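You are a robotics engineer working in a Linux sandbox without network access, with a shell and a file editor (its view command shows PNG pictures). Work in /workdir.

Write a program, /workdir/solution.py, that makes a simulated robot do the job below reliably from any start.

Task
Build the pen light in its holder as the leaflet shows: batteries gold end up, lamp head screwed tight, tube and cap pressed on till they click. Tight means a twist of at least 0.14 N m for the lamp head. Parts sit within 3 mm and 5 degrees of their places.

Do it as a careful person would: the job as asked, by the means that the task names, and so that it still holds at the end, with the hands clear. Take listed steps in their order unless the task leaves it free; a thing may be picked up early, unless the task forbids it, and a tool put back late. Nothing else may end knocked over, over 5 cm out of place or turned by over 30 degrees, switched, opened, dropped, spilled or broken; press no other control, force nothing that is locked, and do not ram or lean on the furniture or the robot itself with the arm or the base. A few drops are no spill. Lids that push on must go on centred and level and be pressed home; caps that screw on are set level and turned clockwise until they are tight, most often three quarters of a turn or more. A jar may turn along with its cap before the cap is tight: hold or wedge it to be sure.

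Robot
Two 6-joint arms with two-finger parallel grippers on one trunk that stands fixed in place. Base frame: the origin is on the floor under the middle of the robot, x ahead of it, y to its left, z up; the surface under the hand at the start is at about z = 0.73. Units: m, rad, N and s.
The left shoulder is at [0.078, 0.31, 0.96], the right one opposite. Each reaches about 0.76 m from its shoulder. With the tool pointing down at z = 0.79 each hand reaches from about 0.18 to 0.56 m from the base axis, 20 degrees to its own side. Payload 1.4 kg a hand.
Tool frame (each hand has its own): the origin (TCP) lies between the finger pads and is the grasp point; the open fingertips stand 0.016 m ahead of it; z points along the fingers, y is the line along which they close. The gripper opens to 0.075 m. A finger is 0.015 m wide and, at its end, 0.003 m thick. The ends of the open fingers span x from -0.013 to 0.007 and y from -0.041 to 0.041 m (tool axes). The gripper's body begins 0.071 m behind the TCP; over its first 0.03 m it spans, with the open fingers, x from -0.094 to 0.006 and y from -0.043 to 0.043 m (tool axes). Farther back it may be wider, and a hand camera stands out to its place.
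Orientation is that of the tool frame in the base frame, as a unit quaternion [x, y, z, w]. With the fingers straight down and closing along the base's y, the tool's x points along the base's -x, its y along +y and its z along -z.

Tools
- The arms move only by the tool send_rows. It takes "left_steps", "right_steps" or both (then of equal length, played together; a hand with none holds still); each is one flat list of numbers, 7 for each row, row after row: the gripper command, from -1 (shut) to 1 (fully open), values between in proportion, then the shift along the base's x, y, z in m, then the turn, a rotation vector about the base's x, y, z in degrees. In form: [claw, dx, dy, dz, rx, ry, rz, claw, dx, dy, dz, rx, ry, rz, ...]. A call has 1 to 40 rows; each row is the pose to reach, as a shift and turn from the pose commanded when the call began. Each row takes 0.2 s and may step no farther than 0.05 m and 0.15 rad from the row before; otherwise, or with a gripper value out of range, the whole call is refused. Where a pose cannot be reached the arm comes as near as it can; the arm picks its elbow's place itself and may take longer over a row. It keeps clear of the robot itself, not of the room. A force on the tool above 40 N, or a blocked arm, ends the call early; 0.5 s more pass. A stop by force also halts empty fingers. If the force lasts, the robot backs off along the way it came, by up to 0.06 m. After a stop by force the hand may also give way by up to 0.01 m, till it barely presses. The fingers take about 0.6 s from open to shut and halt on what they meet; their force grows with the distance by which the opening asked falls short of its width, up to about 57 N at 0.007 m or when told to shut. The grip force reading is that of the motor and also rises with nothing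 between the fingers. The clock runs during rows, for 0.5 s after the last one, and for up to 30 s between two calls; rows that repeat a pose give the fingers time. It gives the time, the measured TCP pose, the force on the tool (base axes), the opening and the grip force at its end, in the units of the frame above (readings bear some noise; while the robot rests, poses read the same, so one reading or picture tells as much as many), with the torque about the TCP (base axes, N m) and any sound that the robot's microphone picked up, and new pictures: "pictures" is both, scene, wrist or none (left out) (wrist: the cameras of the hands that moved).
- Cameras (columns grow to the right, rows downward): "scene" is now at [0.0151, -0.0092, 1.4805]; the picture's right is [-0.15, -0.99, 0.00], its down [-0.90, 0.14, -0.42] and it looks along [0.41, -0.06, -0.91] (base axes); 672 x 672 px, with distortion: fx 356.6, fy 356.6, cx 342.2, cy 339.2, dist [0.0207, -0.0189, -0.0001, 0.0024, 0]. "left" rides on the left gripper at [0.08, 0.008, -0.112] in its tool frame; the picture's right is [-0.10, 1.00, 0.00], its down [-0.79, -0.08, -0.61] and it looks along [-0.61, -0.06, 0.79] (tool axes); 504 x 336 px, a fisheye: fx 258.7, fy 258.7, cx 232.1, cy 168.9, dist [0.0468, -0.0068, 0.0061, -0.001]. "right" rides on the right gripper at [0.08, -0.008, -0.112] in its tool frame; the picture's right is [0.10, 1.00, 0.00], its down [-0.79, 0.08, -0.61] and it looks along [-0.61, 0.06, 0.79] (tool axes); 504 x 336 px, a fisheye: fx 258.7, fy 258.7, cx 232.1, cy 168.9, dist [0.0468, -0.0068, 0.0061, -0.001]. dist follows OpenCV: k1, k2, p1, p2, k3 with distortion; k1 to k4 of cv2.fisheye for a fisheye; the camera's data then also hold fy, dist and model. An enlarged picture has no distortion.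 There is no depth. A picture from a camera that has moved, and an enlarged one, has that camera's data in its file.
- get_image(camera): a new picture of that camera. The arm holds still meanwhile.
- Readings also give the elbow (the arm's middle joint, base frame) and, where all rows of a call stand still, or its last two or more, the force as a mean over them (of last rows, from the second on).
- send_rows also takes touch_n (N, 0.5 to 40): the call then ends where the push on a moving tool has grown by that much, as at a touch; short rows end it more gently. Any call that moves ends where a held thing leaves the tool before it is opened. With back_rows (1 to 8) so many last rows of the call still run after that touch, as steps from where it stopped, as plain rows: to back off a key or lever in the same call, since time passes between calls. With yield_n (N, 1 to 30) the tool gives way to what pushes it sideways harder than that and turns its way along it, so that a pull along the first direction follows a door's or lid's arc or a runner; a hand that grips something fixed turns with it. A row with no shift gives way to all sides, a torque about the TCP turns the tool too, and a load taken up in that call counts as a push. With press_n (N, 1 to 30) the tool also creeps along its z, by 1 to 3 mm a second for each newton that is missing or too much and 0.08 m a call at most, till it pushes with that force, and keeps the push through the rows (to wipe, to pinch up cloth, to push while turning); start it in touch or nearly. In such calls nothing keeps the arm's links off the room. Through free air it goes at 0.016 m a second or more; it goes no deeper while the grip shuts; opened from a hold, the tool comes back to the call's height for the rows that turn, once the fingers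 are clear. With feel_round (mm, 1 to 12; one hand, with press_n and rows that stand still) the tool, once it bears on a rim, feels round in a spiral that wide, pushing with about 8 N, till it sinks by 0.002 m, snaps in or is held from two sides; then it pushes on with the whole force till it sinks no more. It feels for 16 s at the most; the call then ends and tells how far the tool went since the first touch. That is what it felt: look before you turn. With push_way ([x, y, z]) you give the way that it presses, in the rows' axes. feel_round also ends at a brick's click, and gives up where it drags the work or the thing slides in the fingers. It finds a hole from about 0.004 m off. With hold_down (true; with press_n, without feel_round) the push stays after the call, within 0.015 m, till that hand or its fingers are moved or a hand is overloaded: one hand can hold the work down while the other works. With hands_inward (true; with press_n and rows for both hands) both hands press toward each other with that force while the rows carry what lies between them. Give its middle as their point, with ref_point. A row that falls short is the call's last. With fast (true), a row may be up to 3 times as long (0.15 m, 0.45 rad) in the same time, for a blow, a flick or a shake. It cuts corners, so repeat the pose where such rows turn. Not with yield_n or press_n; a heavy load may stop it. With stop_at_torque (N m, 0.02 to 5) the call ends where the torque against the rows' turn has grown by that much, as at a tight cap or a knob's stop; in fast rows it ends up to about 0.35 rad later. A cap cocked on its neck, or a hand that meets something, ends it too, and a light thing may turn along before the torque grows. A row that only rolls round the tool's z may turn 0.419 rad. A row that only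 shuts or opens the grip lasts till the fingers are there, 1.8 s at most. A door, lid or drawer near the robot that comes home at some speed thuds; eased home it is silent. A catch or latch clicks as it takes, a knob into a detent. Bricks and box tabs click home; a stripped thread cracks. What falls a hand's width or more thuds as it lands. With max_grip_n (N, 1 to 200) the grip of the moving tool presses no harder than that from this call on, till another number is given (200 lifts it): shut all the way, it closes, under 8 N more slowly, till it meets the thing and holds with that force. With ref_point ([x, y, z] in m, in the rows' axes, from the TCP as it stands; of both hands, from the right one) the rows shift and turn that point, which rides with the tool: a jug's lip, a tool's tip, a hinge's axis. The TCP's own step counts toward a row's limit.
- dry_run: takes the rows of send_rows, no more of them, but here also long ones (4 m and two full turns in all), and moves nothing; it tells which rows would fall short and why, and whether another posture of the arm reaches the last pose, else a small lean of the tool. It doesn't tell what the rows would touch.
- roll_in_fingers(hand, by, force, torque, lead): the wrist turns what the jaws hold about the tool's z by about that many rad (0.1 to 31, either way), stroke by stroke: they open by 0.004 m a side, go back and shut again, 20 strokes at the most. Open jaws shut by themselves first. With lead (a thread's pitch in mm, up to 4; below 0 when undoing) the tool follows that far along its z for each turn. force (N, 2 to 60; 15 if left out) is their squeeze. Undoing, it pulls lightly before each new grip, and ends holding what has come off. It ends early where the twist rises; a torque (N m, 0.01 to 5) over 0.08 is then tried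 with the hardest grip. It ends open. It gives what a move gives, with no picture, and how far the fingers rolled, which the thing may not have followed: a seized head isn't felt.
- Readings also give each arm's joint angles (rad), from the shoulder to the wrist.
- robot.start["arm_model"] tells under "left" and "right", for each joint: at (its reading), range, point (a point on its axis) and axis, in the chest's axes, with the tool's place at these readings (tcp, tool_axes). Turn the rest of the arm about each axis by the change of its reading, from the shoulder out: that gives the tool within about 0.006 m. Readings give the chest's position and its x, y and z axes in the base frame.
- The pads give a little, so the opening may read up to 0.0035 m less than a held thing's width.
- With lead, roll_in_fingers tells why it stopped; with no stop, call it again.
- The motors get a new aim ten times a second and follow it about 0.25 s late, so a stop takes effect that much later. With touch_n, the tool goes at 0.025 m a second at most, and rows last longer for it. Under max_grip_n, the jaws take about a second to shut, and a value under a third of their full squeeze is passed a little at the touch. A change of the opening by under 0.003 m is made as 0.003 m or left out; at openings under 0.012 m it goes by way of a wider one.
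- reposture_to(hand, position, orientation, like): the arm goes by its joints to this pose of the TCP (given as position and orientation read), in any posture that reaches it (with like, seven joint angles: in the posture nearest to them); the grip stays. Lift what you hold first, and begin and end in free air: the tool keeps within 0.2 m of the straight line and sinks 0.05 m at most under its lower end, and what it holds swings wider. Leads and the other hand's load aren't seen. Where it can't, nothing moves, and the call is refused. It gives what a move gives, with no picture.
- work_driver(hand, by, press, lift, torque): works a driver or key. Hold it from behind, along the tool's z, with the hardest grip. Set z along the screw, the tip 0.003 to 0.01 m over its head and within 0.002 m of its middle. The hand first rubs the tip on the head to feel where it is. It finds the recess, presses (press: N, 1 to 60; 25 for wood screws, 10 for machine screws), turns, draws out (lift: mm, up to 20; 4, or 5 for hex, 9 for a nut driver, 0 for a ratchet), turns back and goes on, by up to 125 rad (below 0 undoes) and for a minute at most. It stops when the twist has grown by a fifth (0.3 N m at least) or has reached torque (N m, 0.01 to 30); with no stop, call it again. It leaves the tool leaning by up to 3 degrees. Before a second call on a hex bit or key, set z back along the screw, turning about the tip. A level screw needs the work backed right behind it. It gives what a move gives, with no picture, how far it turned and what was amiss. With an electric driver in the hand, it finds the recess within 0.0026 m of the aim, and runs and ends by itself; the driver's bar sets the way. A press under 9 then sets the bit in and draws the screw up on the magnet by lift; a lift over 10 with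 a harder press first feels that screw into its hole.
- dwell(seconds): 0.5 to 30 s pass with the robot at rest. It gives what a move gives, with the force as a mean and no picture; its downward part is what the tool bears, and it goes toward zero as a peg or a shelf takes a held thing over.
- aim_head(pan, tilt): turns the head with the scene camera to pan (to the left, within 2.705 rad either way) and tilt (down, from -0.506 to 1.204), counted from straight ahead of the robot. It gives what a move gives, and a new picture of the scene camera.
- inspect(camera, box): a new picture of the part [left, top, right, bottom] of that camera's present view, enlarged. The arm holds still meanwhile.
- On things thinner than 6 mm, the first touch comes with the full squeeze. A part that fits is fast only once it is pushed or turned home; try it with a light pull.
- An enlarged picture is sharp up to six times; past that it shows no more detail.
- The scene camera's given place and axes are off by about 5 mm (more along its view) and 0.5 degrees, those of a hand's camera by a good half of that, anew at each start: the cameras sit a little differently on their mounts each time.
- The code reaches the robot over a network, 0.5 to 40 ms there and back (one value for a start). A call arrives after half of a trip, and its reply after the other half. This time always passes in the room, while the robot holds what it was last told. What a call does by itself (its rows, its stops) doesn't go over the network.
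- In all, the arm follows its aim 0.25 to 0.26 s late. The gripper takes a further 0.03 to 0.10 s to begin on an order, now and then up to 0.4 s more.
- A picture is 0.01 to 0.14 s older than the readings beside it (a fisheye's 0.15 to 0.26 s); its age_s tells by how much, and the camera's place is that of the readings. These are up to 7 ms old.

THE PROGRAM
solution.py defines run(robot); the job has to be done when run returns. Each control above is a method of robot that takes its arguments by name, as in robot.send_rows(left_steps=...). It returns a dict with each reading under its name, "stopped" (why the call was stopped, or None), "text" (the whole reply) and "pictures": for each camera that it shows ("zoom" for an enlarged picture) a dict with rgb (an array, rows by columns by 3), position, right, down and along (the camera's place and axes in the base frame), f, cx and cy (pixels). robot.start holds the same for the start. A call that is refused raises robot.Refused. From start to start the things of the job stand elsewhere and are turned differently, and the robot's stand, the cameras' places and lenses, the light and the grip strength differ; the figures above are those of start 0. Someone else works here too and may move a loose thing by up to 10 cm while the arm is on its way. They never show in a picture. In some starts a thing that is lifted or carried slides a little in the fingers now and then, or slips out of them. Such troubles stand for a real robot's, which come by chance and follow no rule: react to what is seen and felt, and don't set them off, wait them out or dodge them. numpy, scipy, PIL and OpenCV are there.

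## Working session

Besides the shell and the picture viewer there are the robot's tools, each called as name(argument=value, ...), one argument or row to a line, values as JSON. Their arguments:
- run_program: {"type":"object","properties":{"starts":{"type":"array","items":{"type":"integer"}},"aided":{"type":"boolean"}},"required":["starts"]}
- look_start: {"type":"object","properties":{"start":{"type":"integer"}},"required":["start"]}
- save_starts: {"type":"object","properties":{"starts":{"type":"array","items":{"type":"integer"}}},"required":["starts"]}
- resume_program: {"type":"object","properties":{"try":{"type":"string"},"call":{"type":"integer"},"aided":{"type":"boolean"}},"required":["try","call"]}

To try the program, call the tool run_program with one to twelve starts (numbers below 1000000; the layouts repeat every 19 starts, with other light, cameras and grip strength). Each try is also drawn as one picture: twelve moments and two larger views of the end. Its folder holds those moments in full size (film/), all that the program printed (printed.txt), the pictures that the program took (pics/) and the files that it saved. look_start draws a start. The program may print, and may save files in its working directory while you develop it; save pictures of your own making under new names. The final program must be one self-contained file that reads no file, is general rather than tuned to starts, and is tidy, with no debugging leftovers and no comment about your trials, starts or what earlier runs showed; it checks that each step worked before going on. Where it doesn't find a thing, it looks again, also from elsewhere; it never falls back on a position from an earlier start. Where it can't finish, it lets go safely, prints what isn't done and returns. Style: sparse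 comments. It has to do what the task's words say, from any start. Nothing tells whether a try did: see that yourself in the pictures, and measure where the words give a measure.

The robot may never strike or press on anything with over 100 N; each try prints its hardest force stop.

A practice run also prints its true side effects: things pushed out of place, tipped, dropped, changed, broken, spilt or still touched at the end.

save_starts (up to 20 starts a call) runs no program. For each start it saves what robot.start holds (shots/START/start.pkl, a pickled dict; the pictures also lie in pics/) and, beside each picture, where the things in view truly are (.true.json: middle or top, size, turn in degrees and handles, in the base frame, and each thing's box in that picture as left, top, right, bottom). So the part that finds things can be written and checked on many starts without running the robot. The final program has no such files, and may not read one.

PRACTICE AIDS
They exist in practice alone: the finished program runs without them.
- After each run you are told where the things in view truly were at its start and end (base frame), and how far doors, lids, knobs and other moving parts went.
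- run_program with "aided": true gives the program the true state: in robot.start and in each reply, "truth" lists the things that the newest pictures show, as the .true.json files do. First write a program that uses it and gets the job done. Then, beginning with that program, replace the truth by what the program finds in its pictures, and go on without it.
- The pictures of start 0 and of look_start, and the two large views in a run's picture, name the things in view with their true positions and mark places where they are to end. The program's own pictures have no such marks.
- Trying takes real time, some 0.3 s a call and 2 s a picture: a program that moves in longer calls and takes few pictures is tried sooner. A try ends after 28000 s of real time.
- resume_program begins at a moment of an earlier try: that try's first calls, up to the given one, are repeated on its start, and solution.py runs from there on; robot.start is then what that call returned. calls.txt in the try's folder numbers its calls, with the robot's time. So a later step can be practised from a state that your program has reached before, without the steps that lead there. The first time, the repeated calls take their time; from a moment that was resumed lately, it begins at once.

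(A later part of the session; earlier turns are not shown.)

```bash
cd /workdir; cat src/c_parts.py src/b_shape.py src/g_plan.py
```

```text
# ---------------------------------------------------------------- the things of the job

def holder_shape():
    return Shape().box(-30, 30, -30, 30, 0, 36, DARK).box(-11.7, 11.7, -52, 52, 0, 4, DARK)


def battery_shape():
    profile = [(0, 0), (5.15, 0), (5.15, 31), (5.15, 43.6), (0, 43.6)]
    shape = Shape().lathe(profile, [GREEN, GREEN, GOLD, GOLD], {2: GREEN})
    return shape.drum(5.15, 0, 31).drum(5.15, 29, 43.6, False)


def grip_shape():
    body = [ring(7.5, -55, 10.5, 24), ring(7.5, -13.5, 10.5, 24), ring(6, -12, 10.5, 24)]
    neck = [(15.55, -12), (15.55, -4), (15.3, -3), (15.3, 0), (13.5, 0), (0, 0)]
    return (Shape().loft(body + [ring(0, -12, 0, 24)], [ANY] * 3).solid(body, False)
            .lathe(neck, [ANY, NONE, ANY, ANY, NONE], {4: LIGHT}).drum(15.3, -14, 0, False))


def head_shape():
    profile = [(0, 0), (18.9, 0), (19.3, 3), (19.3, 20.3), (18.9, 23.3), (14.5, 23.3), (14.5, 30.3),
               (13, 31.8), (0, 31.8)]
    return (Shape().lathe(profile, [DARK] * 5 + [ANY] * 3, {5: DARK})
            .drum(18.9, 0, 23.3).drum(14.3, 21, 30.5).drum(5.5, 30, 35.5, False))


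def tube_shape():
    profile = [(0, 0), (17, 0), (17, 3), (17, 109), (17, 112), (0, 112)]
    shape = Shape(opaque=False).lathe(profile, [ANY, ANY, GLASS, ANY, ANY], dict.fromkeys(range(1, 5), ANY))
    return shape.lathe([(14.9, 8), (14.9, 104)], [GLASS]).drum(17, 0, 112)


def liner_shape():
    profile = [(0, 0), (14.1, 0), (14.1, 100), (12.8, 100), (0, 100)]
    return Shape().lathe(profile, [RED] * 3 + [NONE], {3: LIGHT}).drum(14.1, 0, 100)


def cap_shape():
    profile = [(0, 0), (17.4, 0), (19.8, 0), (19.8, 16.1), (17, 19), (0, 19)]
    return Shape().lathe(profile, [NONE] + [RED] * 4, {1: ANY}).drum(19.8, 0, 16.1).drum(17, 0, 19)


def finger_shape(sign):
    cuts = [(-88, 7, 2, 25, -57), (-51, 7, 1.5, 19, -40), (-37, 7.5, 1.2, 12.6, -25),
            (-18, 6.5, 0, 6.8, -2), (-10.8, 7.5, 0, 4.5, 6), (-3, 7.5, 0.1, 2.8, 16)]
    rings = [(rect(*cut) * [1, sign, 1])[::sign] for cut in cuts]
    shape = Shape().loft(rings + [np.tile(rings[-1].mean(0), (4, 1))], [NONE] * 2 + [DARK] * 4, spacing=0.0015)
    for pair in zip(rings, rings[1:]):
        shape.solid(pair)
    return shape


def palm_shape():
    camera = [(x, y, z) for x, z in [(92, -102), (68, -118), (74, -138), (100, -117)] for y in (-20, 20)]
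    shape = Shape().solid(camera)
    for *sides, low, high in [(-90, 7, -50, 50, -85, -57), (-75, -13, -31, 31, -200, -85),
                              (-13, 72, -15, 15, -140, -120)]:
        shape.solid([rect(*sides, low), rect(*sides, high)])
    return shape


class Kind:
    """A kind of thing. Its frame lies in the middle of its lower end, with z along its axis.

    rests: the tilts at which it can lie on a table, each with the turn after which it looks the same.
    holds: heights on its axis, each with the point of the tool that may go there and a cost."""

    def __init__(self, name, colour, shape, rests, holds=(), squeeze=25):
        self.name, self.colour, self.shape = name, colour, shape
        self.rests, self.holds, self.squeeze = rests, holds, squeeze
        self.radius, self.height = norm(shape.corners[:, :2]).max(), shape.corners[:, 2].max()
        self.two_ended = rests.get(90) == 180

    def resting_poses(self, step):
        """How it can rest on a level surface, its middle over the origin."""
        for tilt, period in self.rests.items():
            R = exp_rot([0, np.radians(tilt), 0])
            T = pose([-R[0, 2] * self.height / 2, 0, -(self.shape.corners @ R[2]).min()], R)
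            yield from (spin(angle - period / 2) @ T for angle in range(0, period or 1, step))


PAD, PAD_END, PAD_TIP = np.array([[0.001, 0, 0.008], [0.004, 0, 0.0125], [0.001, 0, 0.019]])
HOLDER = Kind("holder", "dark", holder_shape(), {0: 180})
GRIP = Kind("grip", None, grip_shape(), {})
BLOCK = Kind("battery block", "block", Shape().box(-65, 65, -22, 22, 0, 18, ANY), {0: 180})
BATTERY = Kind("battery", "green", battery_shape(), {0: 0, 90: 360, 180: 0},
               [(0.037, PAD, 0), (0.038, PAD_END, 1)])
HEAD = Kind("lamp head", "dark", head_shape(), {0: 0, 90: 360, 161: 360},
            [(0.015, PAD, 0), (0.02, PAD_END, 2), (0.0285, PAD_END, 4), (0.0285, PAD_TIP, 12)])
TUBE = Kind("clear tube", "glass", tube_shape(), {0: 0, 90: 180},
            [(0.05, PAD, 0), (0.075, PAD, 0.5), (0.095, PAD, 0.7), (0.06, PAD_END, 3), (0.1, PAD_END, 4)])
LINER = Kind("pink liner", "pink", liner_shape(), {0: 0, 90: 180}, [(0.09, PAD, 0), (0.09, PAD_END, 3)], 10)
CAP = Kind("end cap", "pink", cap_shape(), {0: 0, 90: 360, 180: 0},
           [(0.013, PAD, 0), (0.012, PAD_END, 2), (0.006, PAD, 3), (0.014, PAD_TIP, 12)], 20)

NECK = pose([0, 0, 0.091])  # the top of the grip, in its holder
SLOTS = [pose([x, 0, 0.005]) for x in (-0.04, 0, 0.04)]
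CHAMBERS = [spin(angle) @ pose([0.0075, 0, 0]) for angle in (0, 120, 240)]


class Part(Body):
    def __init__(self, kind, T, parent=None):
        super().__init__(kind.shape, T, parent)
        self.kind = kind

    @property
    def loose(self):
        return not self.parent or self.parent.kind is BLOCK


# ---------------------------------------------------------------- shapes

# How the colour changes on crossing an edge inward, and how much any other change counts.
NONE, ANY, LIGHT, DARK, RED, GREEN, GOLD, GLASS = range(8)
CUES = np.array([[0, 0, 0], [0, 0, 0], [0.3, 0.4, 0.3], [-0.3, -0.4, -0.3], [1, -1.1, 0],
                 [-1, 1.05, 0], [0.7, 0, -1], [-0.6, 0, 0.7]], np.float32)
LENIENCY = np.array([0, 0.6, 0, 0, 0, 0, 0, 0.4], np.float32)


def ring(radius, z, half_side=0.0, count=48):
    angle = (np.arange(count) + 0.5) * 2 * np.pi / count
    way = np.c_[np.cos(angle), np.sin(angle)]
    return np.c_[way * radius + np.sign(way) * half_side, np.full(count, z)]


def rect(x0, x1, y0, y1, z):
    return np.array([[x1, y1, z], [x0, y1, z], [x0, y0, z], [x1, y0, z]], float)


class Shape:
    """Sampled edges and convex pieces of a rigid thing. Measures are given in mm."""

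    def __init__(self, opaque=True):
        self.opaque = opaque
        self.edges = np.zeros((0, 7, 3))  # point, tangent, two normals, two inward ways, three cues
        self.pieces, self.tinted, self.hulls = [], [], []

    @property
    def corners(self):
        return np.concatenate(self.pieces)

    def solid(self, points, tinted=True):
        """A convex piece; a tinted one has the colour by which the thing is found."""
        points = np.reshape(points, (-1, 3)) / 1000.0
        self.hulls.append(np.unique(ConvexHull(points).equations.round(6), axis=0))
        self.pieces.append(points)
        self.tinted.append(tinted)
        return self

    def loft(self, rings, cues, creases=None, spacing=0.002):
        """A skin over the rings: a silhouette cue for each band, and cues for rings seen face on."""
        rings = np.array(rings) / 1000.0
        after = np.roll(rings, -1, 1)
        middle = (rings[:-1] + rings[1:] + after[:-1] + after[1:]) / 4
        normal = unit(np.cross(after[1:] - rings[:-1], rings[1:] - after[:-1]))
        rows = [self.edges]

        def add(a, b, middles, normals, marks):
            tangent = unit(b - a)
            ways = [unit(np.cross(tangent, np.cross(m - a, tangent))) for m in middles]
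            counts = np.maximum(np.round(norm(b - a) / spacing), 1).astype(int) * any(marks)
            share = np.concatenate([(np.arange(n) + 0.5) / max(n, 1) for n in counts])
            row = np.repeat(np.stack([a, tangent, *normals, *ways, a * 0 + marks], 1), counts, 0)
            row[:, 0] += share[:, None] * np.repeat(b - a, counts, 0)
            rows.append(row)

        for k, cue in enumerate(cues):
            if rings[k + 1, 0, 2] != rings[k, 0, 2]:
                add(rings[k], rings[k + 1], (middle[k], np.roll(middle[k], 1, 0)),
                    (normal[k], np.roll(normal[k], 1, 0)), (cue, cue, NONE))
            if k:
                add(rings[k], after[k], middle[k - 1:k + 1], normal[k - 1:k + 1],
                    (cues[k - 1], cue, (creases or {}).get(k, NONE)))
        self.edges = np.concatenate(rows)
        return self

    def lathe(self, profile, cues, creases=None):
        return self.loft([ring(r, z) for r, z in profile], cues, creases)

    def drum(self, radius, low, high, tinted=True):
        return self.solid([ring(radius, low, count=24), ring(radius, high, count=24)], tinted)

    def box(self, x0, x1, y0, y1, low, high, cue):
        x, y = (x0 + x1) / 2, (y0 + y1) / 2
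        walls = [rect(x0, x1, y0, y1, low), rect(x0, x1, y0, y1, high)]
        rings = [rect(x, x, y, y, low), *walls, rect(x, x, y, y, high)]
        return self.loft(rings, [cue] * 3, spacing=0.003).solid(walls)

    def outline(self, eye):
        """Points, tangents, inward ways and cues of the edges that face the eye."""
        e = self.edges
        ray = eye - e[:, 0]
        one, two = (ray * e[:, 2]).sum(1) > 0, (ray * e[:, 3]).sum(1) > 0
        cue = np.select([one & two, one, two], [e[:, 6, 2], e[:, 6, 0], e[:, 6, 1]], NONE).astype(int)
        inward = np.where(one[:, None], e[:, 4], e[:, 5])
        inward = np.where((one & two)[:, None], inward, -unit(e[:, 2] + e[:, 3]))
        keep = cue != NONE
        return e[keep, 0], e[keep, 1], inward[keep], cue[keep]

    def hides(self, eye, points, margin):
        hidden = np.zeros(len(points), bool)
        for planes in self.hulls * self.opaque:
            start = planes[:, :3] @ eye + planes[:, 3] - margin
            slope = (points - eye) @ planes[:, :3].T + 1e-12
            at = -start / slope
            enter = np.where(slope < 0, at, 0).max(1, initial=0)
            hidden |= (enter > 0) & (enter < np.where(slope > 0, at, 1).min(1, initial=1))
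        return hidden

    def distance(self, points):
        return np.min([(points @ planes[:, :3].T + planes[:, 3]).max(-1) for planes in self.hulls], 0)

    def cloud(self, spacing):
        """Points that fill the shape, among them its corners."""
        share = np.linspace(0, 0.5, 5)[:, None, None, None]
        points = np.concatenate([(share * p + (1 - share) * p[:, None]).reshape(-1, 3) for p in self.pieces])
        spaced = np.unique(np.round(points / spacing), axis=0, return_index=True)[1]
        return np.unique(np.r_[self.corners, points[spaced]], axis=0)


class Body:
    """A shape, or a bare frame, posed in its parent or else in the base frame."""

    kind = None

    def __init__(self, shape, T, parent=None):
        self.shape, self.T, self.parent = shape, T, parent

    @property
    def world(self):
        return self.parent.world @ self.T if self.parent else self.T

    @property
    def middle(self):
        corners = self.shape.corners
        return apply(self.world, (corners.min(0) + corners.max(0)) / 2)

    @property
    def radius(self):
        return norm(np.ptp(self.shape.corners, axis=0)) / 2

    def nudge(self, step):
        self.T = moved(self.T, step)

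    def lineage(self):
        return [self] + (self.parent.lineage() if self.parent else [])

    def attach(self, parent):
        self.T, self.parent = inv(parent.world) @ self.world if parent else self.world, parent


# ---------------------------------------------------------------- planning grasps and ways

SPIN_STEP = 6
SPINS = np.array([spin(angle) for angle in range(0, 360, SPIN_STEP)])
PALM_POINTS, FINGER_POINTS = palm_shape().cloud(0.022), finger_shape(1).cloud(0.02)
FLIP = pose(R=exp_rot([np.pi, 0, 0]))
HOVER = 0.035

# start and goal are the part's poses, grasp is the tool's pose in the part's frame.
Plan = namedtuple("Plan", "cost arm grasp start goal", defaults=(np.inf, None, None, None, None))


def hand_points(opening):
    finger = FINGER_POINTS + [0, opening / 2, 0]
    return np.r_[PALM_POINTS, finger, finger * [1, -1, 1]]


def wide_enough(kind):
    return 2 * kind.radius + 0.02


def ways_round(kind, T):
    """Poses that differ from T only by the part's symmetry."""
    ends = [pose(), pose(kind.height * UP) @ FLIP] if kind.two_ended else [pose()]
    return np.concatenate([T @ end @ SPINS for end in ends])


@lru_cache
def grasps(kind):
    """Tool poses in the part's frame, each with its cost."""
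    options = [(pose(height * UP - R @ pad, R), cost)
               for height, pad, cost in kind.holds for R in tool_axes(0, np.arange(-180, 180, 4))]
    return [(grasp, cost) for grasp, cost in options if kind.shape.distance(apply(grasp, PALM_POINTS)).min() > 0.01]


class Planner:
    def __init__(self, scene):
        self.scene = scene

    def room(self, points, ignored):
        """How far the points lie from whatever is on the table, or from just under its top."""
        scene = self.scene
        cells = np.moveaxis((points - np.r_[BENCH[0], TABLE]) / CELL, -1, 0)
        free = ndimage.map_coordinates(scene.distances, cells, order=1, mode="nearest")
        free = np.minimum(free, points[..., 2] - TABLE + 0.003)
        for body in scene.things + scene.hands:
            if not any(link in ignored for link in body.lineage()):
                near = norm(points - body.middle) < body.radius + 0.04
                free[near] = np.minimum(free[near], body.shape.distance(apply(inv(body.world), points[near])))
        return free

    def strain(self, arm, poses, seat=None):
        """A cost that grows as the joints near their limits, at the poses or hovering over them."""
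        motions = seat.approach(arm) if seat else [pose(HOVER * UP)]
        q = arm.readings_for(np.array([poses] + [motion @ poses for motion in motions]))
        margin = np.nan_to_num(np.minimum(q - Q_LOW, Q_HIGH - q)).min(0) - [0, 0, 0.15, 0, 0.1, 0]
        cost = 25 * (np.maximum(0.4 - margin, 0) ** 2).sum(-1) + 0.3 * q[0, ..., 4] ** 2
        return np.where(margin.min(-1) > 0.08, cost, np.inf)

    def costs(self, arm, poses, part, seat=None):
        """The strain of each tool pose, and a cost for coming close to anything but the part."""
        cost = self.strain(arm, poses, seat)
        fine = np.isfinite(cost)
        if fine.any():
            local = hand_points(wide_enough(part.kind))
            points = local @ poses[fine, :3, :3].transpose(0, 2, 1) + poses[fine, None, :3, 3]
            spare = (self.room(points, [arm.hand, part]) / (0.001 + 0.07 * norm(local - PAD_END))).min(1)
            cost[fine] += np.where(spare > 0.5, 3 * np.maximum(2 - spare, 0) ** 2, np.inf)
        return cost

    def blindness(self, arm, poses, point):
        """A cost for tool poses that hide the point from the other hand's camera."""
        eye = next(other for other in self.scene.arms if other is not arm).camera.world[:3, 3]
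        sight = (np.linspace(point, eye, 20) - poses[:, None, :3, 3]) @ poses[:, :3, :3]
        return 100 * np.clip(0.025 - arm.hand.shape.distance(sight).min(1), 0, 0.035)

    def carry(self, part, start, goals, seat=None, sweep=0, care=1.0):
        """The best way to bring a part to one of the goals, and to turn it clockwise there by sweep degrees.

        care tells how much a firm hold counts, and views of the part's lower end."""
        starts, options = ways_round(part.kind, start), []
        for arm in self.scene.arms:
            holds, costs = map(np.array, zip(*grasps(part.kind)))
            ends = np.array([inv(grasp @ arm.camera.T)[:3, 3] for grasp in holds])
            costs = care * (costs + 15 * np.clip(-np.arctan2(ends[:, 1], ends[:, 2]) - 0.5, 0, 0.4))
            least = (costs + self.strain(arm, starts @ holds[:, None]).min(1)
                     + self.strain(arm, goals @ holds[:, None], seat).min(1))
            options += zip(least, costs, [arm] * len(holds), holds)
        best = Plan()
        for least, cost, arm, grasp in sorted(options, key=lambda option: option[0]):
            if least >= best.cost:
                break
            taking, leaving = self.costs(arm, starts @ grasp, part), self.costs(arm, goals @ grasp, part, seat)
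            leaving += care * self.blindness(arm, goals @ grasp, goals[0, :3, 3])
            leaving = np.max([np.roll(leaving, k) for k in range(round(sweep / SPIN_STEP) + 1)], 0)
            cost += taking.min() + leaving.min()
            if cost < best.cost:
                best = Plan(cost, arm, grasp, starts[taking.argmin()], goals[leaving.argmin()])
        return best

    def berths(self, part):
        """Poses in which the part can be left on a free spot of the table, each with a cost."""
        grid = np.mgrid[0.32:0.58:0.04, -0.4:0.41:0.04, TABLE:1].reshape(3, -1).T
        rings = np.array([ring(radius, 0.012, count=24) for radius in np.arange(0, 0.11, 0.015)])
        free = self.room(grid[:, None, None] + rings, [part] + self.scene.hands).min(2) > 0.014
        sizes, spots = 0.015 * np.logical_and.accumulate(free, 1).sum(1), []
        for k in np.argsort(0.05 * norm(np.abs(grid) - [0.42, 0.2, TABLE]) - sizes):
            if sizes[k] > part.radius + 0.01 and all(norm(grid[k] - spot) > 0.11 for spot in spots):
                spots.append(grid[k])
        return [(pose(spot) @ T, 0.25 * T[2, 2] ** 2 * part.kind.height / part.kind.radius)
                for spot in spots[:6] for T in part.kind.resting_poses(30)]

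    def detour(self, part, goals, seat):
        """The best way to lay the part where it can be taken better. The cost includes the way on from there."""
        onward = [(cost + min(self.carry(part, T, goals[::2], seat).cost, 40), T) for T, cost in self.berths(part)]
        best = Plan()
        for cost, T in sorted(onward, key=lambda option: option[0]):
            if cost < best.cost:
                plan = self.carry(part, part.world, ways_round(part.kind, T), care=0.3)
                if cost + plan.cost < best.cost:
                    best = plan._replace(cost=cost + plan.cost)
        return best

    def berth_for_held(self, arm):
        part, best = arm.held, (np.inf, None)
        for T, cost in self.berths(part):
            goals = ways_round(part.kind, T)
            costs = cost + self.costs(arm, raised(goals, 0.004) @ inv(part.T), part)
            if costs.min() < best[0]:
                best = costs.min(), goals[costs.argmin()]
        if best[1] is None:
            raise Setback(f"there is no room to put the {part.kind.name} down")
        return best[1]

    def route(self, arm, goal):
        """Joint stops that lead to the goal, with the arm lifted at the shoulder as far as is needed."""
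        local = hand_points(arm.width)
        if arm.held:
            local = np.r_[local, apply(arm.held.T, arm.held.shape.cloud(0.015))]

        def clearance(q):
            return self.room(apply(arm.pose_at(q), local), [arm.hand]).min()

        ends = [(arm.pose_at(q)[:3, 3], clearance(q)) for q in (arm.q, goal)]

        def shortfall(a, b, count):
            poses = np.array([arm.pose_at(q) for q in np.linspace(a, b, count)])
            points = local @ poses[:, :3, :3].transpose(0, 2, 1) + poses[:, None, :3, 3]
            wanted = np.min([clear - 0.004 + 0.15 * norm(poses[:, :3, 3] - end) for end, clear in ends], 0)
            return max((np.minimum(wanted, 0.035) - self.room(points, [arm.hand]).min(1)).max(), 0)

        lifts = np.outer([0, 0.08, 0.18, 0.3, 0.45, 0.65], -SHOULDER_DOWN)
        outs, ins = ([(q + lift, shortfall(q, q + lift, 8), -lift[1]) for lift in lifts] for q in (arm.q, goal))
        routes = [(max(bad_out, bad_in, shortfall(a, b, 24)) + 0.003 * (up + down), a, b)
                  for a, bad_out, up in outs for b, bad_in, down in ins]
        return [*min(routes, key=lambda route: route[0])[1:], goal]
```

```bash
cd /workdir; cat src/d_vision.py src/f_scene.py
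```

```text
# ---------------------------------------------------------------- fitting shapes to pictures

def spread(shift_mm, turn_deg):
    """The covariance of a pose from its standard deviations."""
    return np.diag(np.r_[np.ones(3) * shift_mm / 1000, np.radians(np.ones(3) * turn_deg)] ** 2 + 1e-12)


class View:
    """An enlarged, undistorted picture and the camera frame that it was taken from."""

    def __init__(self, picture, camera, gain):
        self.camera, self.f = camera, picture["f"]
        self.centre = np.array([picture["cx"], picture["cy"]])
        self.rgb = cv2.GaussianBlur((picture["rgb"] * gain).astype(np.float32), (0, 0), 0.9)
        self.size = len(self.rgb)
        self.responses = {}
        self.slopes = None

    def project(self, points):
        local = apply(inv(self.camera.world), points)
        return self.centre + self.f * local[..., :2] / np.maximum(local[..., 2:], 1e-3)

    def on_level(self, pixels, z):
        T = self.camera.world
        flat = (np.asarray(pixels, float) - self.centre) / self.f
        ray = flat @ T[:3, :2].T + T[:3, 2]
        return T[:3, 3] + ray * (z - T[2, 3]) / ray[..., 2:]

    def draw(self, bodies):
        """Marks 1 where the bodies should show their tint, and 2 on the rest of them."""
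        pieces = [(apply(body.world, piece), tinted) for body in bodies
                  for piece, tinted in zip(body.shape.pieces, body.shape.tinted)]
        marks, eye = np.zeros((self.size, self.size), np.uint8), self.camera.world[:3, 3]
        for points, tinted in sorted(pieces, key=lambda piece: -norm(piece[0].mean(0) - eye)):
            pixels = np.round(16 * np.clip(self.project(points), -1e3, 2e3)).astype(np.int32)
            cv2.fillConvexPoly(marks, cv2.convexHull(pixels), 1 if tinted else 2, shift=4)
        return marks

    def sample(self, image, pixels):
        return cv2.remap(image, pixels.astype(np.float32), None, cv2.INTER_LINEAR,
                         borderMode=cv2.BORDER_REPLICATE)

    def response(self, cue, sector):
        """At half size: how well each place shows an edge with this cue and inward direction."""
        if self.slopes is None:
            small = self.rgb[::2, ::2]
            level = cv2.blur(small.mean(2), (7, 7))[..., None] + 30
            self.slopes = [cv2.Sobel(small, -1, 1 - i, i) / 8 / level for i in (0, 1)]
        if (cue, sector) not in self.responses:
            cos, sin = float(np.cos(sector * np.pi / 12)), float(np.sin(sector * np.pi / 12))
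            gx, gy = self.slopes
            across, along = gx * cos + gy * sin, gy * cos - gx * sin
            strength = across @ CUES[cue] - 1.5 * np.abs(along @ CUES[cue])
            strength = np.maximum(strength + LENIENCY[cue] * (norm(across) - 1.5 * norm(along)) - 0.005, 0)
            strength = cv2.dilate(strength / (strength + 0.02), np.ones((2, 2)))
            self.responses[cue, sector] = cv2.blur(strength, (2, 2), anchor=(0, 0))
        return self.responses[cue, sector]


class Outline:
    """The edges of a body that one view should show."""

    def __init__(self, view, body, others, border=3):
        self.view, self.body = view, body
        eye, T = view.camera.world[:3, 3], body.world
        local, tangent, inward, cue = body.shape.outline(apply(inv(T), eye))
        points = apply(T, local)
        pixels = view.project(points)
        keep = ((pixels > border) & (pixels < view.size - 1 - border)).all(1)
        keep &= ~body.shape.hides(apply(inv(T), eye), local, -0.0005)
        self.facing = keep.sum()
        for other in others:
            if other is not body and keep.any():
                back = inv(other.world)
                keep[keep] = ~other.shape.hides(apply(back, eye), apply(back, points[keep]), 0.0008)
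        self.local, self.pixels, self.cue = local[keep], pixels[keep], cue[keep]
        ahead, inside = (view.project(apply(T, self.local + 1e-4 * way[keep])) - self.pixels
                         for way in (tangent, inward))
        self.normal = unit(ahead)[:, ::-1] * [1, -1]
        self.normal *= np.sign((self.normal * inside).sum(1))[:, None]

    def __len__(self):
        return len(self.cue)

    def offsets(self, reach):
        """For each point, how many pixels inward its edge is seen, and how clearly (0 to 1)."""
        steps = np.arange(-int(2 * reach) - 3, int(2 * reach) + 4)
        line = self.pixels[:, None] + steps[:, None] * self.normal[:, None]
        beside = (self.normal[:, ::-1] * [1.5, -1.5])[:, None]
        colour = sum(self.view.sample(self.view.rgb, line + k * beside) for k in (-1, 0, 1)) / 3
        slope = (colour[:, 2:] - colour[:, :-2]) / 2 / (colour.mean((1, 2), keepdims=True) + 30)
        edge = (slope * CUES[self.cue, None]).sum(2) + LENIENCY[self.cue, None] * norm(slope)
        before, here, after = edge[:, :-2], edge[:, 1:-1], edge[:, 2:]
        place = steps[2:-2] + 0.5 * (after - before) / np.maximum(2 * here - before - after, 1e-6)
        clear = np.maximum(here - 0.006, 0) * ((here > before) & (here >= after))
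        clear = clear / (clear + 0.015)
        best = np.arange(len(self)), (clear * np.exp(-0.5 * (place / reach) ** 2)).argmax(1)
        return np.clip(place[best], -50, 50), clear[best]

    def support(self, within=1.5):
        """The share of the outline that the picture confirms."""
        if len(self) < 8:
            return 0.0
        offset, clear = self.offsets(within)
        return float(((np.abs(offset) < within) & (clear > 0.15)).mean())

    def rows(self, directions, free):
        """How each point moves along its direction in the picture as the free bodies move."""
        camera = self.view.camera
        points = apply(self.body.world, self.local)
        local = apply(inv(camera.world), points)
        pull = np.c_[directions, -(directions * local[:, :2]).sum(1) / local[:, 2]] * self.view.f / local[:, 2:]
        pull = pull @ camera.world[:3, :3].T
        blocks = []
        for body in free:
            sign = (body in self.body.lineage()) - (body in camera.lineage())
            axes = body.parent.world[:3, :3] if body.parent else np.eye(3)
            blocks += [sign * pull @ axes, sign * np.cross(points - body.world[:3, 3], pull) @ axes]
        return np.hstack(blocks)

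    def flow(self, free):
        return np.stack([self.rows(np.tile(axis, (len(self), 1)), free) for axis in np.eye(2)], 1)


class Fit:
    """Moves the free bodies, within their covariances, till outlines lie on the edges in the views."""

    def __init__(self, free, covariance, occluders):
        self.free, self.occluders = free, occluders
        self.start = [body.T for body in free]
        self.prior = self.information = np.linalg.inv(covariance)
        self.pins = []

    def away(self):
        return np.concatenate([gap(T, body.T) for T, body in zip(self.start, self.free)])

    def undo(self):
        for T, body in zip(self.start, self.free):
            body.T = T

    def step(self, rows, errors, weights):
        rows, errors, weights = np.concatenate(rows), np.concatenate(errors), np.concatenate(weights)
        self.information = self.prior + rows.T @ (rows * weights[:, None])
        self.shift(np.linalg.solve(self.information, rows.T @ (weights * errors) - self.prior @ self.away()))

    def shift(self, change):
        for body, part in zip(self.free, change.reshape(-1, 6)):
            body.nudge(part)

    def search(self, view, bodies):
        """Tries the warps and shifts of the outlines that the uncertainty allows, and pins them at the best."""
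        lines = [line for line in (Outline(view, body, self.occluders) for body in bodies) if len(line)]
        if sum(map(len, lines)) < 12:
            return
        pixels, normal, cue = (np.concatenate([getattr(line, key) for line in lines])
                               for key in ("pixels", "normal", "cue"))
        flow = np.concatenate([line.flow(self.free) for line in lines])
        flow = flow @ np.linalg.cholesky(np.linalg.inv(self.information))
        drift = flow.mean(0)
        _, sizes, modes = np.linalg.svd(np.einsum("na,nak->nk", normal, flow - drift), full_matrices=False)
        sizes, modes = sizes[:4] / np.sqrt(len(cue)) + 1e-9, modes[:4]
        for pitch in 2.5 * 1.2 ** np.arange(20):
            ticks = [np.arange(-int(2.8 * size / pitch), int(2.8 * size / pitch) + 1) * pitch / size for size in sizes]
            if np.prod([len(t) for t in ticks]) < 700:
                break
        grid = np.stack(np.meshgrid(*ticks), -1).reshape(-1, len(ticks))
        used = modes[[len(t) > 1 for t in ticks]]
        scatter = drift @ drift.T - drift @ used.T @ used @ drift.T + 9 * np.eye(2)
        half = np.minimum(1.8 * np.sqrt(np.diag(scatter)), 110).astype(int)
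        shifts = 2.0 * np.stack(np.meshgrid(*(np.arange(-h, h + 1) for h in half)), -1)
        unlikely = 0.004 * ((shifts @ np.linalg.inv(scatter)) * shifts).sum(-1)
        pick = np.linspace(0, len(cue) - 1, min(len(cue), 150)).astype(int)
        sectors = np.round(np.arctan2(normal[pick, 1], normal[pick, 0]) * 12 / np.pi).astype(int) % 24
        maps = [view.response(c, s) for c, s in zip(cue[pick], sectors)]
        (high, wide), size, best = unlikely.shape, len(maps[0]), (-np.inf,)
        for amounts in grid[norm(grid) < 3.3]:
            warp = flow @ (amounts @ modes)
            corners = np.round((pixels + warp)[pick] / 2).astype(int) - half
            total = np.zeros(unlikely.shape, np.float32)
            for (x, y), response in zip(corners.tolist(), maps):
                x0, y0, x1, y1 = max(x, 0), max(y, 0), min(x + wide, size), min(y + high, size)
                if x1 > x0 and y1 > y0:
                    total[y0 - y:y1 - y, x0 - x:x1 - x] += response[y0:y1, x0:x1]
            total = total / len(pick) - unlikely - 0.004 * amounts @ amounts
            if total.max() > best[0]:
                best = total.max(), pixels + warp + shifts.reshape(-1, 2)[total.argmax()]
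        self.pins += zip(lines, np.split(best[1], np.cumsum([len(line) for line in lines])))
        for _ in range(3):
            rows = [line.flow(self.free).reshape(2 * len(line), -1) for line, _ in self.pins]
            errors = [(goal - line.view.project(apply(line.body.world, line.local))).ravel()
                      for line, goal in self.pins]
            self.step(rows, errors, [np.full(len(e), 0.003) for e in errors])

    def refine(self, views, bodies):
        for reach in (6, 5, 4, 3, 2.5, 2, 1.5, 1.5):
            rows, errors, weights = [], [], []
            for line in (Outline(view, body, self.occluders) for view in views for body in bodies):
                if len(line):
                    offset, clear = line.offsets(reach)
                    rows.append(line.rows(line.normal, self.free))
                    errors.append(offset)
                    weights.append(0.5 * clear / (1 + (offset / reach) ** 2) ** 2 / reach)
            if rows:
                self.step(rows, errors, weights)


class Belief:
    """The joint covariance of all that is estimated, six numbers for each member."""

    def __init__(self):
        self.members, self.cov = [], np.zeros((0, 0))

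    def index(self, *members):
        return np.concatenate([6 * self.members.index(member) + np.arange(6) for member in members])

    def block(self, *members):
        at = self.index(*members)
        return self.cov[np.ix_(at, at)]

    def loosen(self, member, cov):
        at = self.index(member)
        self.cov[np.ix_(at, at)] += cov

    def reset(self, member, cov):
        if member not in self.members:
            self.members.append(member)
            self.cov = np.pad(self.cov, (0, 6))
        self.carry(member, [member], np.zeros((6, 6)), cov)

    def drop(self, member):
        others = [other for other in self.members if other is not member]
        self.cov, self.members = self.block(*others), others

    def carry(self, member, sources, weights, noise):
        """The member's error becomes a weighted sum of the sources' errors, plus noise."""
        to, of = self.index(member), self.index(*sources)
        self.cov[to] = weights @ self.cov[of]
        self.cov[:, to] = self.cov[:, of] @ weights.T
        self.loosen(member, noise)

    def fit(self, bodies, occluders):
        involved = [link for body in bodies for link in body.lineage()]
        free = [member for member in self.members if member in involved]
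        return Fit(free, self.block(*free), occluders)

    def absorb(self, fit):
        gain = self.cov[:, self.index(*fit.free)] @ fit.prior
        for member, step in zip(self.members, (gain @ fit.away()).reshape(-1, 6)):
            if member not in fit.free:
                member.nudge(step)
        self.cov = self.cov - gain @ (self.block(*fit.free) - np.linalg.inv(fit.information)) @ gain.T
        self.cov = (self.cov + self.cov.T) / 2


# ---------------------------------------------------------------- finding things

BENCH = np.array([[0.24, -0.6], [0.9, 0.6]])
BENCH_MIDDLE = np.array([0.5, 0, TABLE])
CELL = 0.006
ON_TABLE = spread([4, 4, 0.1], [0.2, 0.2, 6])
IN_HAND = spread([2, 0.3, 2], [0.7, 2.5, 0.7])
IN_HOLDER = spread([0.7, 0.7, 0.1], [0.5, 0.5, 1])


def within_reach(point):
    near = min(norm((point - shoulder)[:2]) for shoulder in SHOULDER.values()) < 0.76
    return near and (point[:2] > BENCH[0] - 0.04).all() and (point[:2] < BENCH[1]).all()


def grown(mask, pixels):
    return cv2.dilate(np.uint8(mask > 0), np.ones((2 * pixels + 1, 2 * pixels + 1))) > 0


class Survey:
    """A picture of the bench, split by how its colours differ from the table's."""

    def __init__(self, view, table=None):
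        spots = view.project(np.mgrid[0.25:0.7:20j, -0.4:0.4:30j, TABLE:1].reshape(3, 1, -1).T)
        self.view, self.table = view, np.median(view.sample(view.rgb, spots), 0) if table is None else table
        logs = np.log((view.rgb + 6) / (self.table + 6))
        red, blue, light = logs[..., 0] - logs[..., 1], logs[..., 2] - logs[..., 1], logs.mean(2)
        masks = {"pink": (red > 0.25) & (blue > 0.12),
                 "dark": ((light < -0.9) | (light < -0.5) & (blue > 0.03)) & (np.abs(red) < 0.25),
                 "glass": (blue > 0.15) & (blue < 0.5) & (red < -0.04) & (red > -0.25) & (light > -0.6),
                 "green": (red < -0.1) & (blue < 0),
                 "gold": blue - red < -0.3,
                 "wood": (red + 0.1 * light > 0.05) & (blue < -0.05),
                 "other": (blue > 0.14) | (red < -0.12) | (light < -1)}
        self.masks = {name: ~grown(~grown(mask, 1), 1) for name, mask in masks.items()}
        patches = ndimage.label(self.masks["wood"] | grown(self.masks["green"], 2))[0]
        self.masks["block"] = np.isin(patches, patches[self.masks["green"]])

    def stamp(self, body, family):
        """Weights that favour the colour on a body and its absence round it, and their corner."""
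        marks = self.view.draw([body] + family)
        around = grown(marks, 3)
        left, top, wide, high = cv2.boundingRect(np.uint8(around))
        inside, around = (mask[top:top + high, left:left + wide] for mask in (marks == 1, around))
        rim = around & ~inside
        return inside / max(inside.sum(), 1) - rim / max(rim.sum(), 1), left, top

    def patches(self, colour, known):
        return np.where(grown(self.view.draw(known), 1), 0.4, self.masks[colour]).astype(np.float32)

    def likeness(self, body, family, patches):
        stamp, left, top = self.stamp(body, family)
        return (stamp * patches[top:top + stamp.shape[0], left:left + stamp.shape[1]]).sum()

    def share(self, colour, points):
        """How many of the points show the colour, from 0 to 1."""
        return self.view.sample(np.uint8(self.masks[colour]), self.view.project(points[None])).mean()

    def candidates(self, body, family, patches):
        """Poses on the table whose silhouettes match the patches, best first."""
        view, found = self.view, []
        _, _, stats, middles = cv2.connectedComponentsWithStats(np.uint8(patches == 1))
        for (x, y, wide, high, area), middle in zip(stats[1:], middles[1:]):
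            if area < 10 or not within_reach(view.on_level([middle[0], y + high], TABLE)):
                continue
            for T in body.kind.resting_poses(10):
                body.T = pose(TABLE * UP) @ T
                level = body.middle[2]
                body.nudge(view.on_level(middle, level) - body.middle)
                stamp, left, top = self.stamp(body, family)
                if not 0 < 0.15 * (stamp > 0).sum() < area:
                    break
                anchor = np.clip(np.round(middle).astype(int) - [left, top], 0, np.array(stamp.shape[::-1]) - 1)
                margin = max(stamp.shape)
                x0, y0 = max(x - margin, 0), max(y - margin, 0)
                match = cv2.filter2D(patches[y0:y + high + margin, x0:x + wide + margin], -1, stamp,
                                     anchor=anchor.tolist())
                _, score, _, best = cv2.minMaxLoc(match[y - y0:y - y0 + high, x - x0:x - x0 + wide])
                body.nudge(view.on_level(np.add(best, [x, y]), level) - body.middle)
                if score > 0.3 and within_reach(body.middle):
                    found.append((score, body.T))
        return [T for _, T in sorted(found, key=lambda pair: -pair[0])]

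    def obstacles(self, known, hands):
        """For cells over the bench, the distance to whatever else may be standing on it."""
        view = self.view
        unknown = ~(grown(view.draw(known), 3) | grown(view.draw(hands), 25))
        low, tall = (ndimage.binary_opening(mask & unknown, iterations=2)
                     for mask in (self.masks["wood"] | self.masks["other"], self.masks["other"]))
        low = ndimage.binary_closing(low, iterations=6)
        cells = np.moveaxis(np.mgrid[BENCH[0, 0]:BENCH[1, 0]:CELL, BENCH[0, 1]:BENCH[1, 1]:CELL, 0:1], 0, -1)[:, :, 0]
        layers = []
        for height in np.arange(0, 0.3, CELL):
            mask = low if height < 0.065 else tall
            layers.append(view.sample(mask.astype(np.uint8), view.project(cells + (TABLE + height) * UP)) > 0)
        filled = np.logical_and.accumulate(np.stack(layers, -1), -1)
        return ndimage.distance_transform_edt(~filled) * CELL - CELL / 2


class Scene:
    """What is known of the bench, kept up to date by pictures."""

    def __init__(self, robot):
        self.belief, self.arms = Belief(), []
        self.arms += [Arm(robot, side, self.belief, self.arms) for side in SIDES]
        self.camera = Camera(robot, "scene", robot.aim_head(pan=0, tilt=0.95)["pictures"]["scene"])
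        self.belief.reset(self.camera, spread(3.5, 0.35))
        self.things = []
        self.distances = None

    @property
    def hands(self):
        return [body for arm in self.arms for body in [arm.hand] + arm.fingers]

    def add(self, body, cov):
        self.things.append(body)
        self.belief.reset(body, cov)
        return body

    def forget(self, body):
        for thing in self.family(body):
            self.things.remove(thing)
            self.belief.drop(thing)

    def family(self, body):
        return [thing for thing in self.things if body in thing.lineage()]

    def loose(self, kind):
        """A thing of that kind that isn't built in, or None."""
        return next((thing for thing in self.things if thing.kind is kind and thing.loose), None)

    def tally(self, views, bodies):
        """How many points of the bodies' outlines the views confirm, and of how many."""
        lines = [Outline(view, body, self.things + self.hands) for view in views for body in bodies]
        return sum(line.support() * len(line) for line in lines), max(sum(map(len, lines)), 20)

    def match(self, views, *groups):
        bodies = sum(groups, [])
        fit = self.belief.fit(bodies + [view.camera for view in views], self.things + self.hands)
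        for view in views:
            for group in groups:
                fit.search(view, group)
        fit.refine(views, bodies)
        return fit

    def confirm(self, views, *groups, need=0.55):
        """Learns from the views if they show each group of bodies about where it is expected."""
        belief = self.belief
        links = [link for body in sum(groups, [view.camera for view in views]) for link in body.lineage()]
        shaky = [(arm.hand, spread(0.3, 0.07)) for arm in self.arms if arm.hand in links]
        shaky += [(arm.held, IN_HAND / 50) for arm in self.arms if arm.held in links]
        settled, best = belief.cov, None
        for doubt in (1, 200):
            belief.cov = settled.copy()
            for body, cov in shaky:
                belief.loosen(body, doubt * cov)
            fit = self.match(views, *groups)
            support = min(np.divide(*self.tally(views, group)) for group in groups)
            if support >= need:
                best, need = (fit, fit.away(), belief.cov), support + 0.06
            fit.undo()
            if support > 0.85 or not shaky:
                break
        belief.cov = settled
        if best:
            fit, change, belief.cov = best
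            fit.shift(change)
            belief.absorb(fit)
        return best is not None

    def close_up(self, camera, bodies, margin=0.025):
        points = np.concatenate([apply(body.world, body.shape.corners) for body in bodies])
        middle = (points.min(0) + points.max(0)) / 2
        return camera.view(middle, norm(points - middle).max() + margin)

    def see(self, camera, *groups, need=0.55):
        return self.confirm([self.close_up(camera, sum(groups, []))], *groups, need=need)

    def find(self, survey, kind):
        """Looks closer at the likeliest places of a thing, and adds it where it fits best."""
        known = self.things + self.hands
        body = self.add(Part(kind, pose()), ON_TABLE)
        family = [self.add(Part(GRIP, NECK, body), IN_HOLDER)] if kind is HOLDER else []
        candidates = survey.candidates(body, family, survey.patches(kind.colour, known))
        for _ in range(4):
            if not candidates:
                break
            middles = np.array([Body(body.shape, T).middle for T in candidates])
            near = norm(middles - middles[0]) < 0.04
            close = Survey(survey.view.camera.view(middles[0], 0.16), survey.table)
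            patches, tried = close.patches(kind.colour, known), []
            for k in np.flatnonzero(near)[:12]:
                body.T = candidates[k]
                fit = self.match([close.view], [body] + family)
                seen, count = self.tally([close.view], [body] + family)
                tried.append((k, 2 * seen - count, count, close.likeness(body, family, patches), body.T[2, 2]))
                fit.undo()
            ks, edges, counts, likeness, upright = np.transpose(tried)
            best = np.argmax(edges / counts.max() + 2 * likeness + 0.15 * upright)
            body.T = candidates[int(ks[best])]
            if likeness[best] > 0.4 and self.confirm([close.view], [body] + family):
                for slot in SLOTS * (kind is BLOCK):
                    if close.share("green", apply(body.T @ slot, ring(0.002, 0.014))) > 0.3:
                        self.add(Part(BATTERY, slot, body), spread([0.4, 0.4, 0.1], 1.5))
                note("found", kind.name, body.middle, round(np.degrees(np.arccos(np.clip(body.T[2, 2], -1, 1)))), len(self.family(body)))  #DBG
                return
            candidates = [T for T, done in zip(candidates, near) if not done]
        self.forget(body)

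    def search(self, survey):
        """Looks for whatever isn't accounted for."""
        for kind in (LINER, HOLDER, BLOCK, HEAD, TUBE, CAP, BATTERY):
            if sum(thing.kind is kind for thing in self.things) < (len(CHAMBERS) if kind is BATTERY else 1):
                self.find(survey, kind)

    def take_stock(self):
        """Looks over the bench, and finds anew what is no longer where it was."""
        survey = Survey(self.camera.view(BENCH_MIDDLE, 0.56))
        for thing in [thing for thing in self.things if not thing.parent and thing.kind is not HOLDER]:
            family = self.family(thing)
            others = [other for other in self.things + self.hands if other not in family]
            if survey.likeness(thing, family[1:], survey.patches(thing.kind.colour, others)) < 0.3:
                self.forget(thing)
        self.search(survey)
        self.distances = survey.obstacles(self.things, self.hands)

    def seated(self, kind, base, T):
        """Adds the part of that kind if it is seen on the base, near the pose T."""
        stack = base.lineage()
        self.belief.loosen(stack[-2], IN_HOLDER)
        if kind is BATTERY:
            view = self.close_up(self.camera, stack)
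            part = self.add(Part(kind, T, base), spread(0.5, 1))
            self.confirm([view], stack)
            note("gold", [round(Survey(view, TABLE_COLOUR).share("gold", apply(base.world @ raised(c, -.04), ring(0.0035, kind.height))), 2) for c in CHAMBERS])  #DBG
            there = Survey(view, TABLE_COLOUR).share("gold", apply(part.world, ring(0.0035, kind.height))) > 0.4
        else:
            part = self.add(Part(kind, T, base), spread([1, 1, 4], [2, 2, 0]))
            cameras = [arm.camera for arm in self.arms] + [self.camera]
            there = sum(self.see(camera, stack, [part], need=0.5) for camera in cameras) >= 2
        note("seated", there, part.T[:3, 3], part.T[:2, 2] / 1000 * 57.3)  #DBG
        if not there:
            self.forget(part)
        return part if there else None
```

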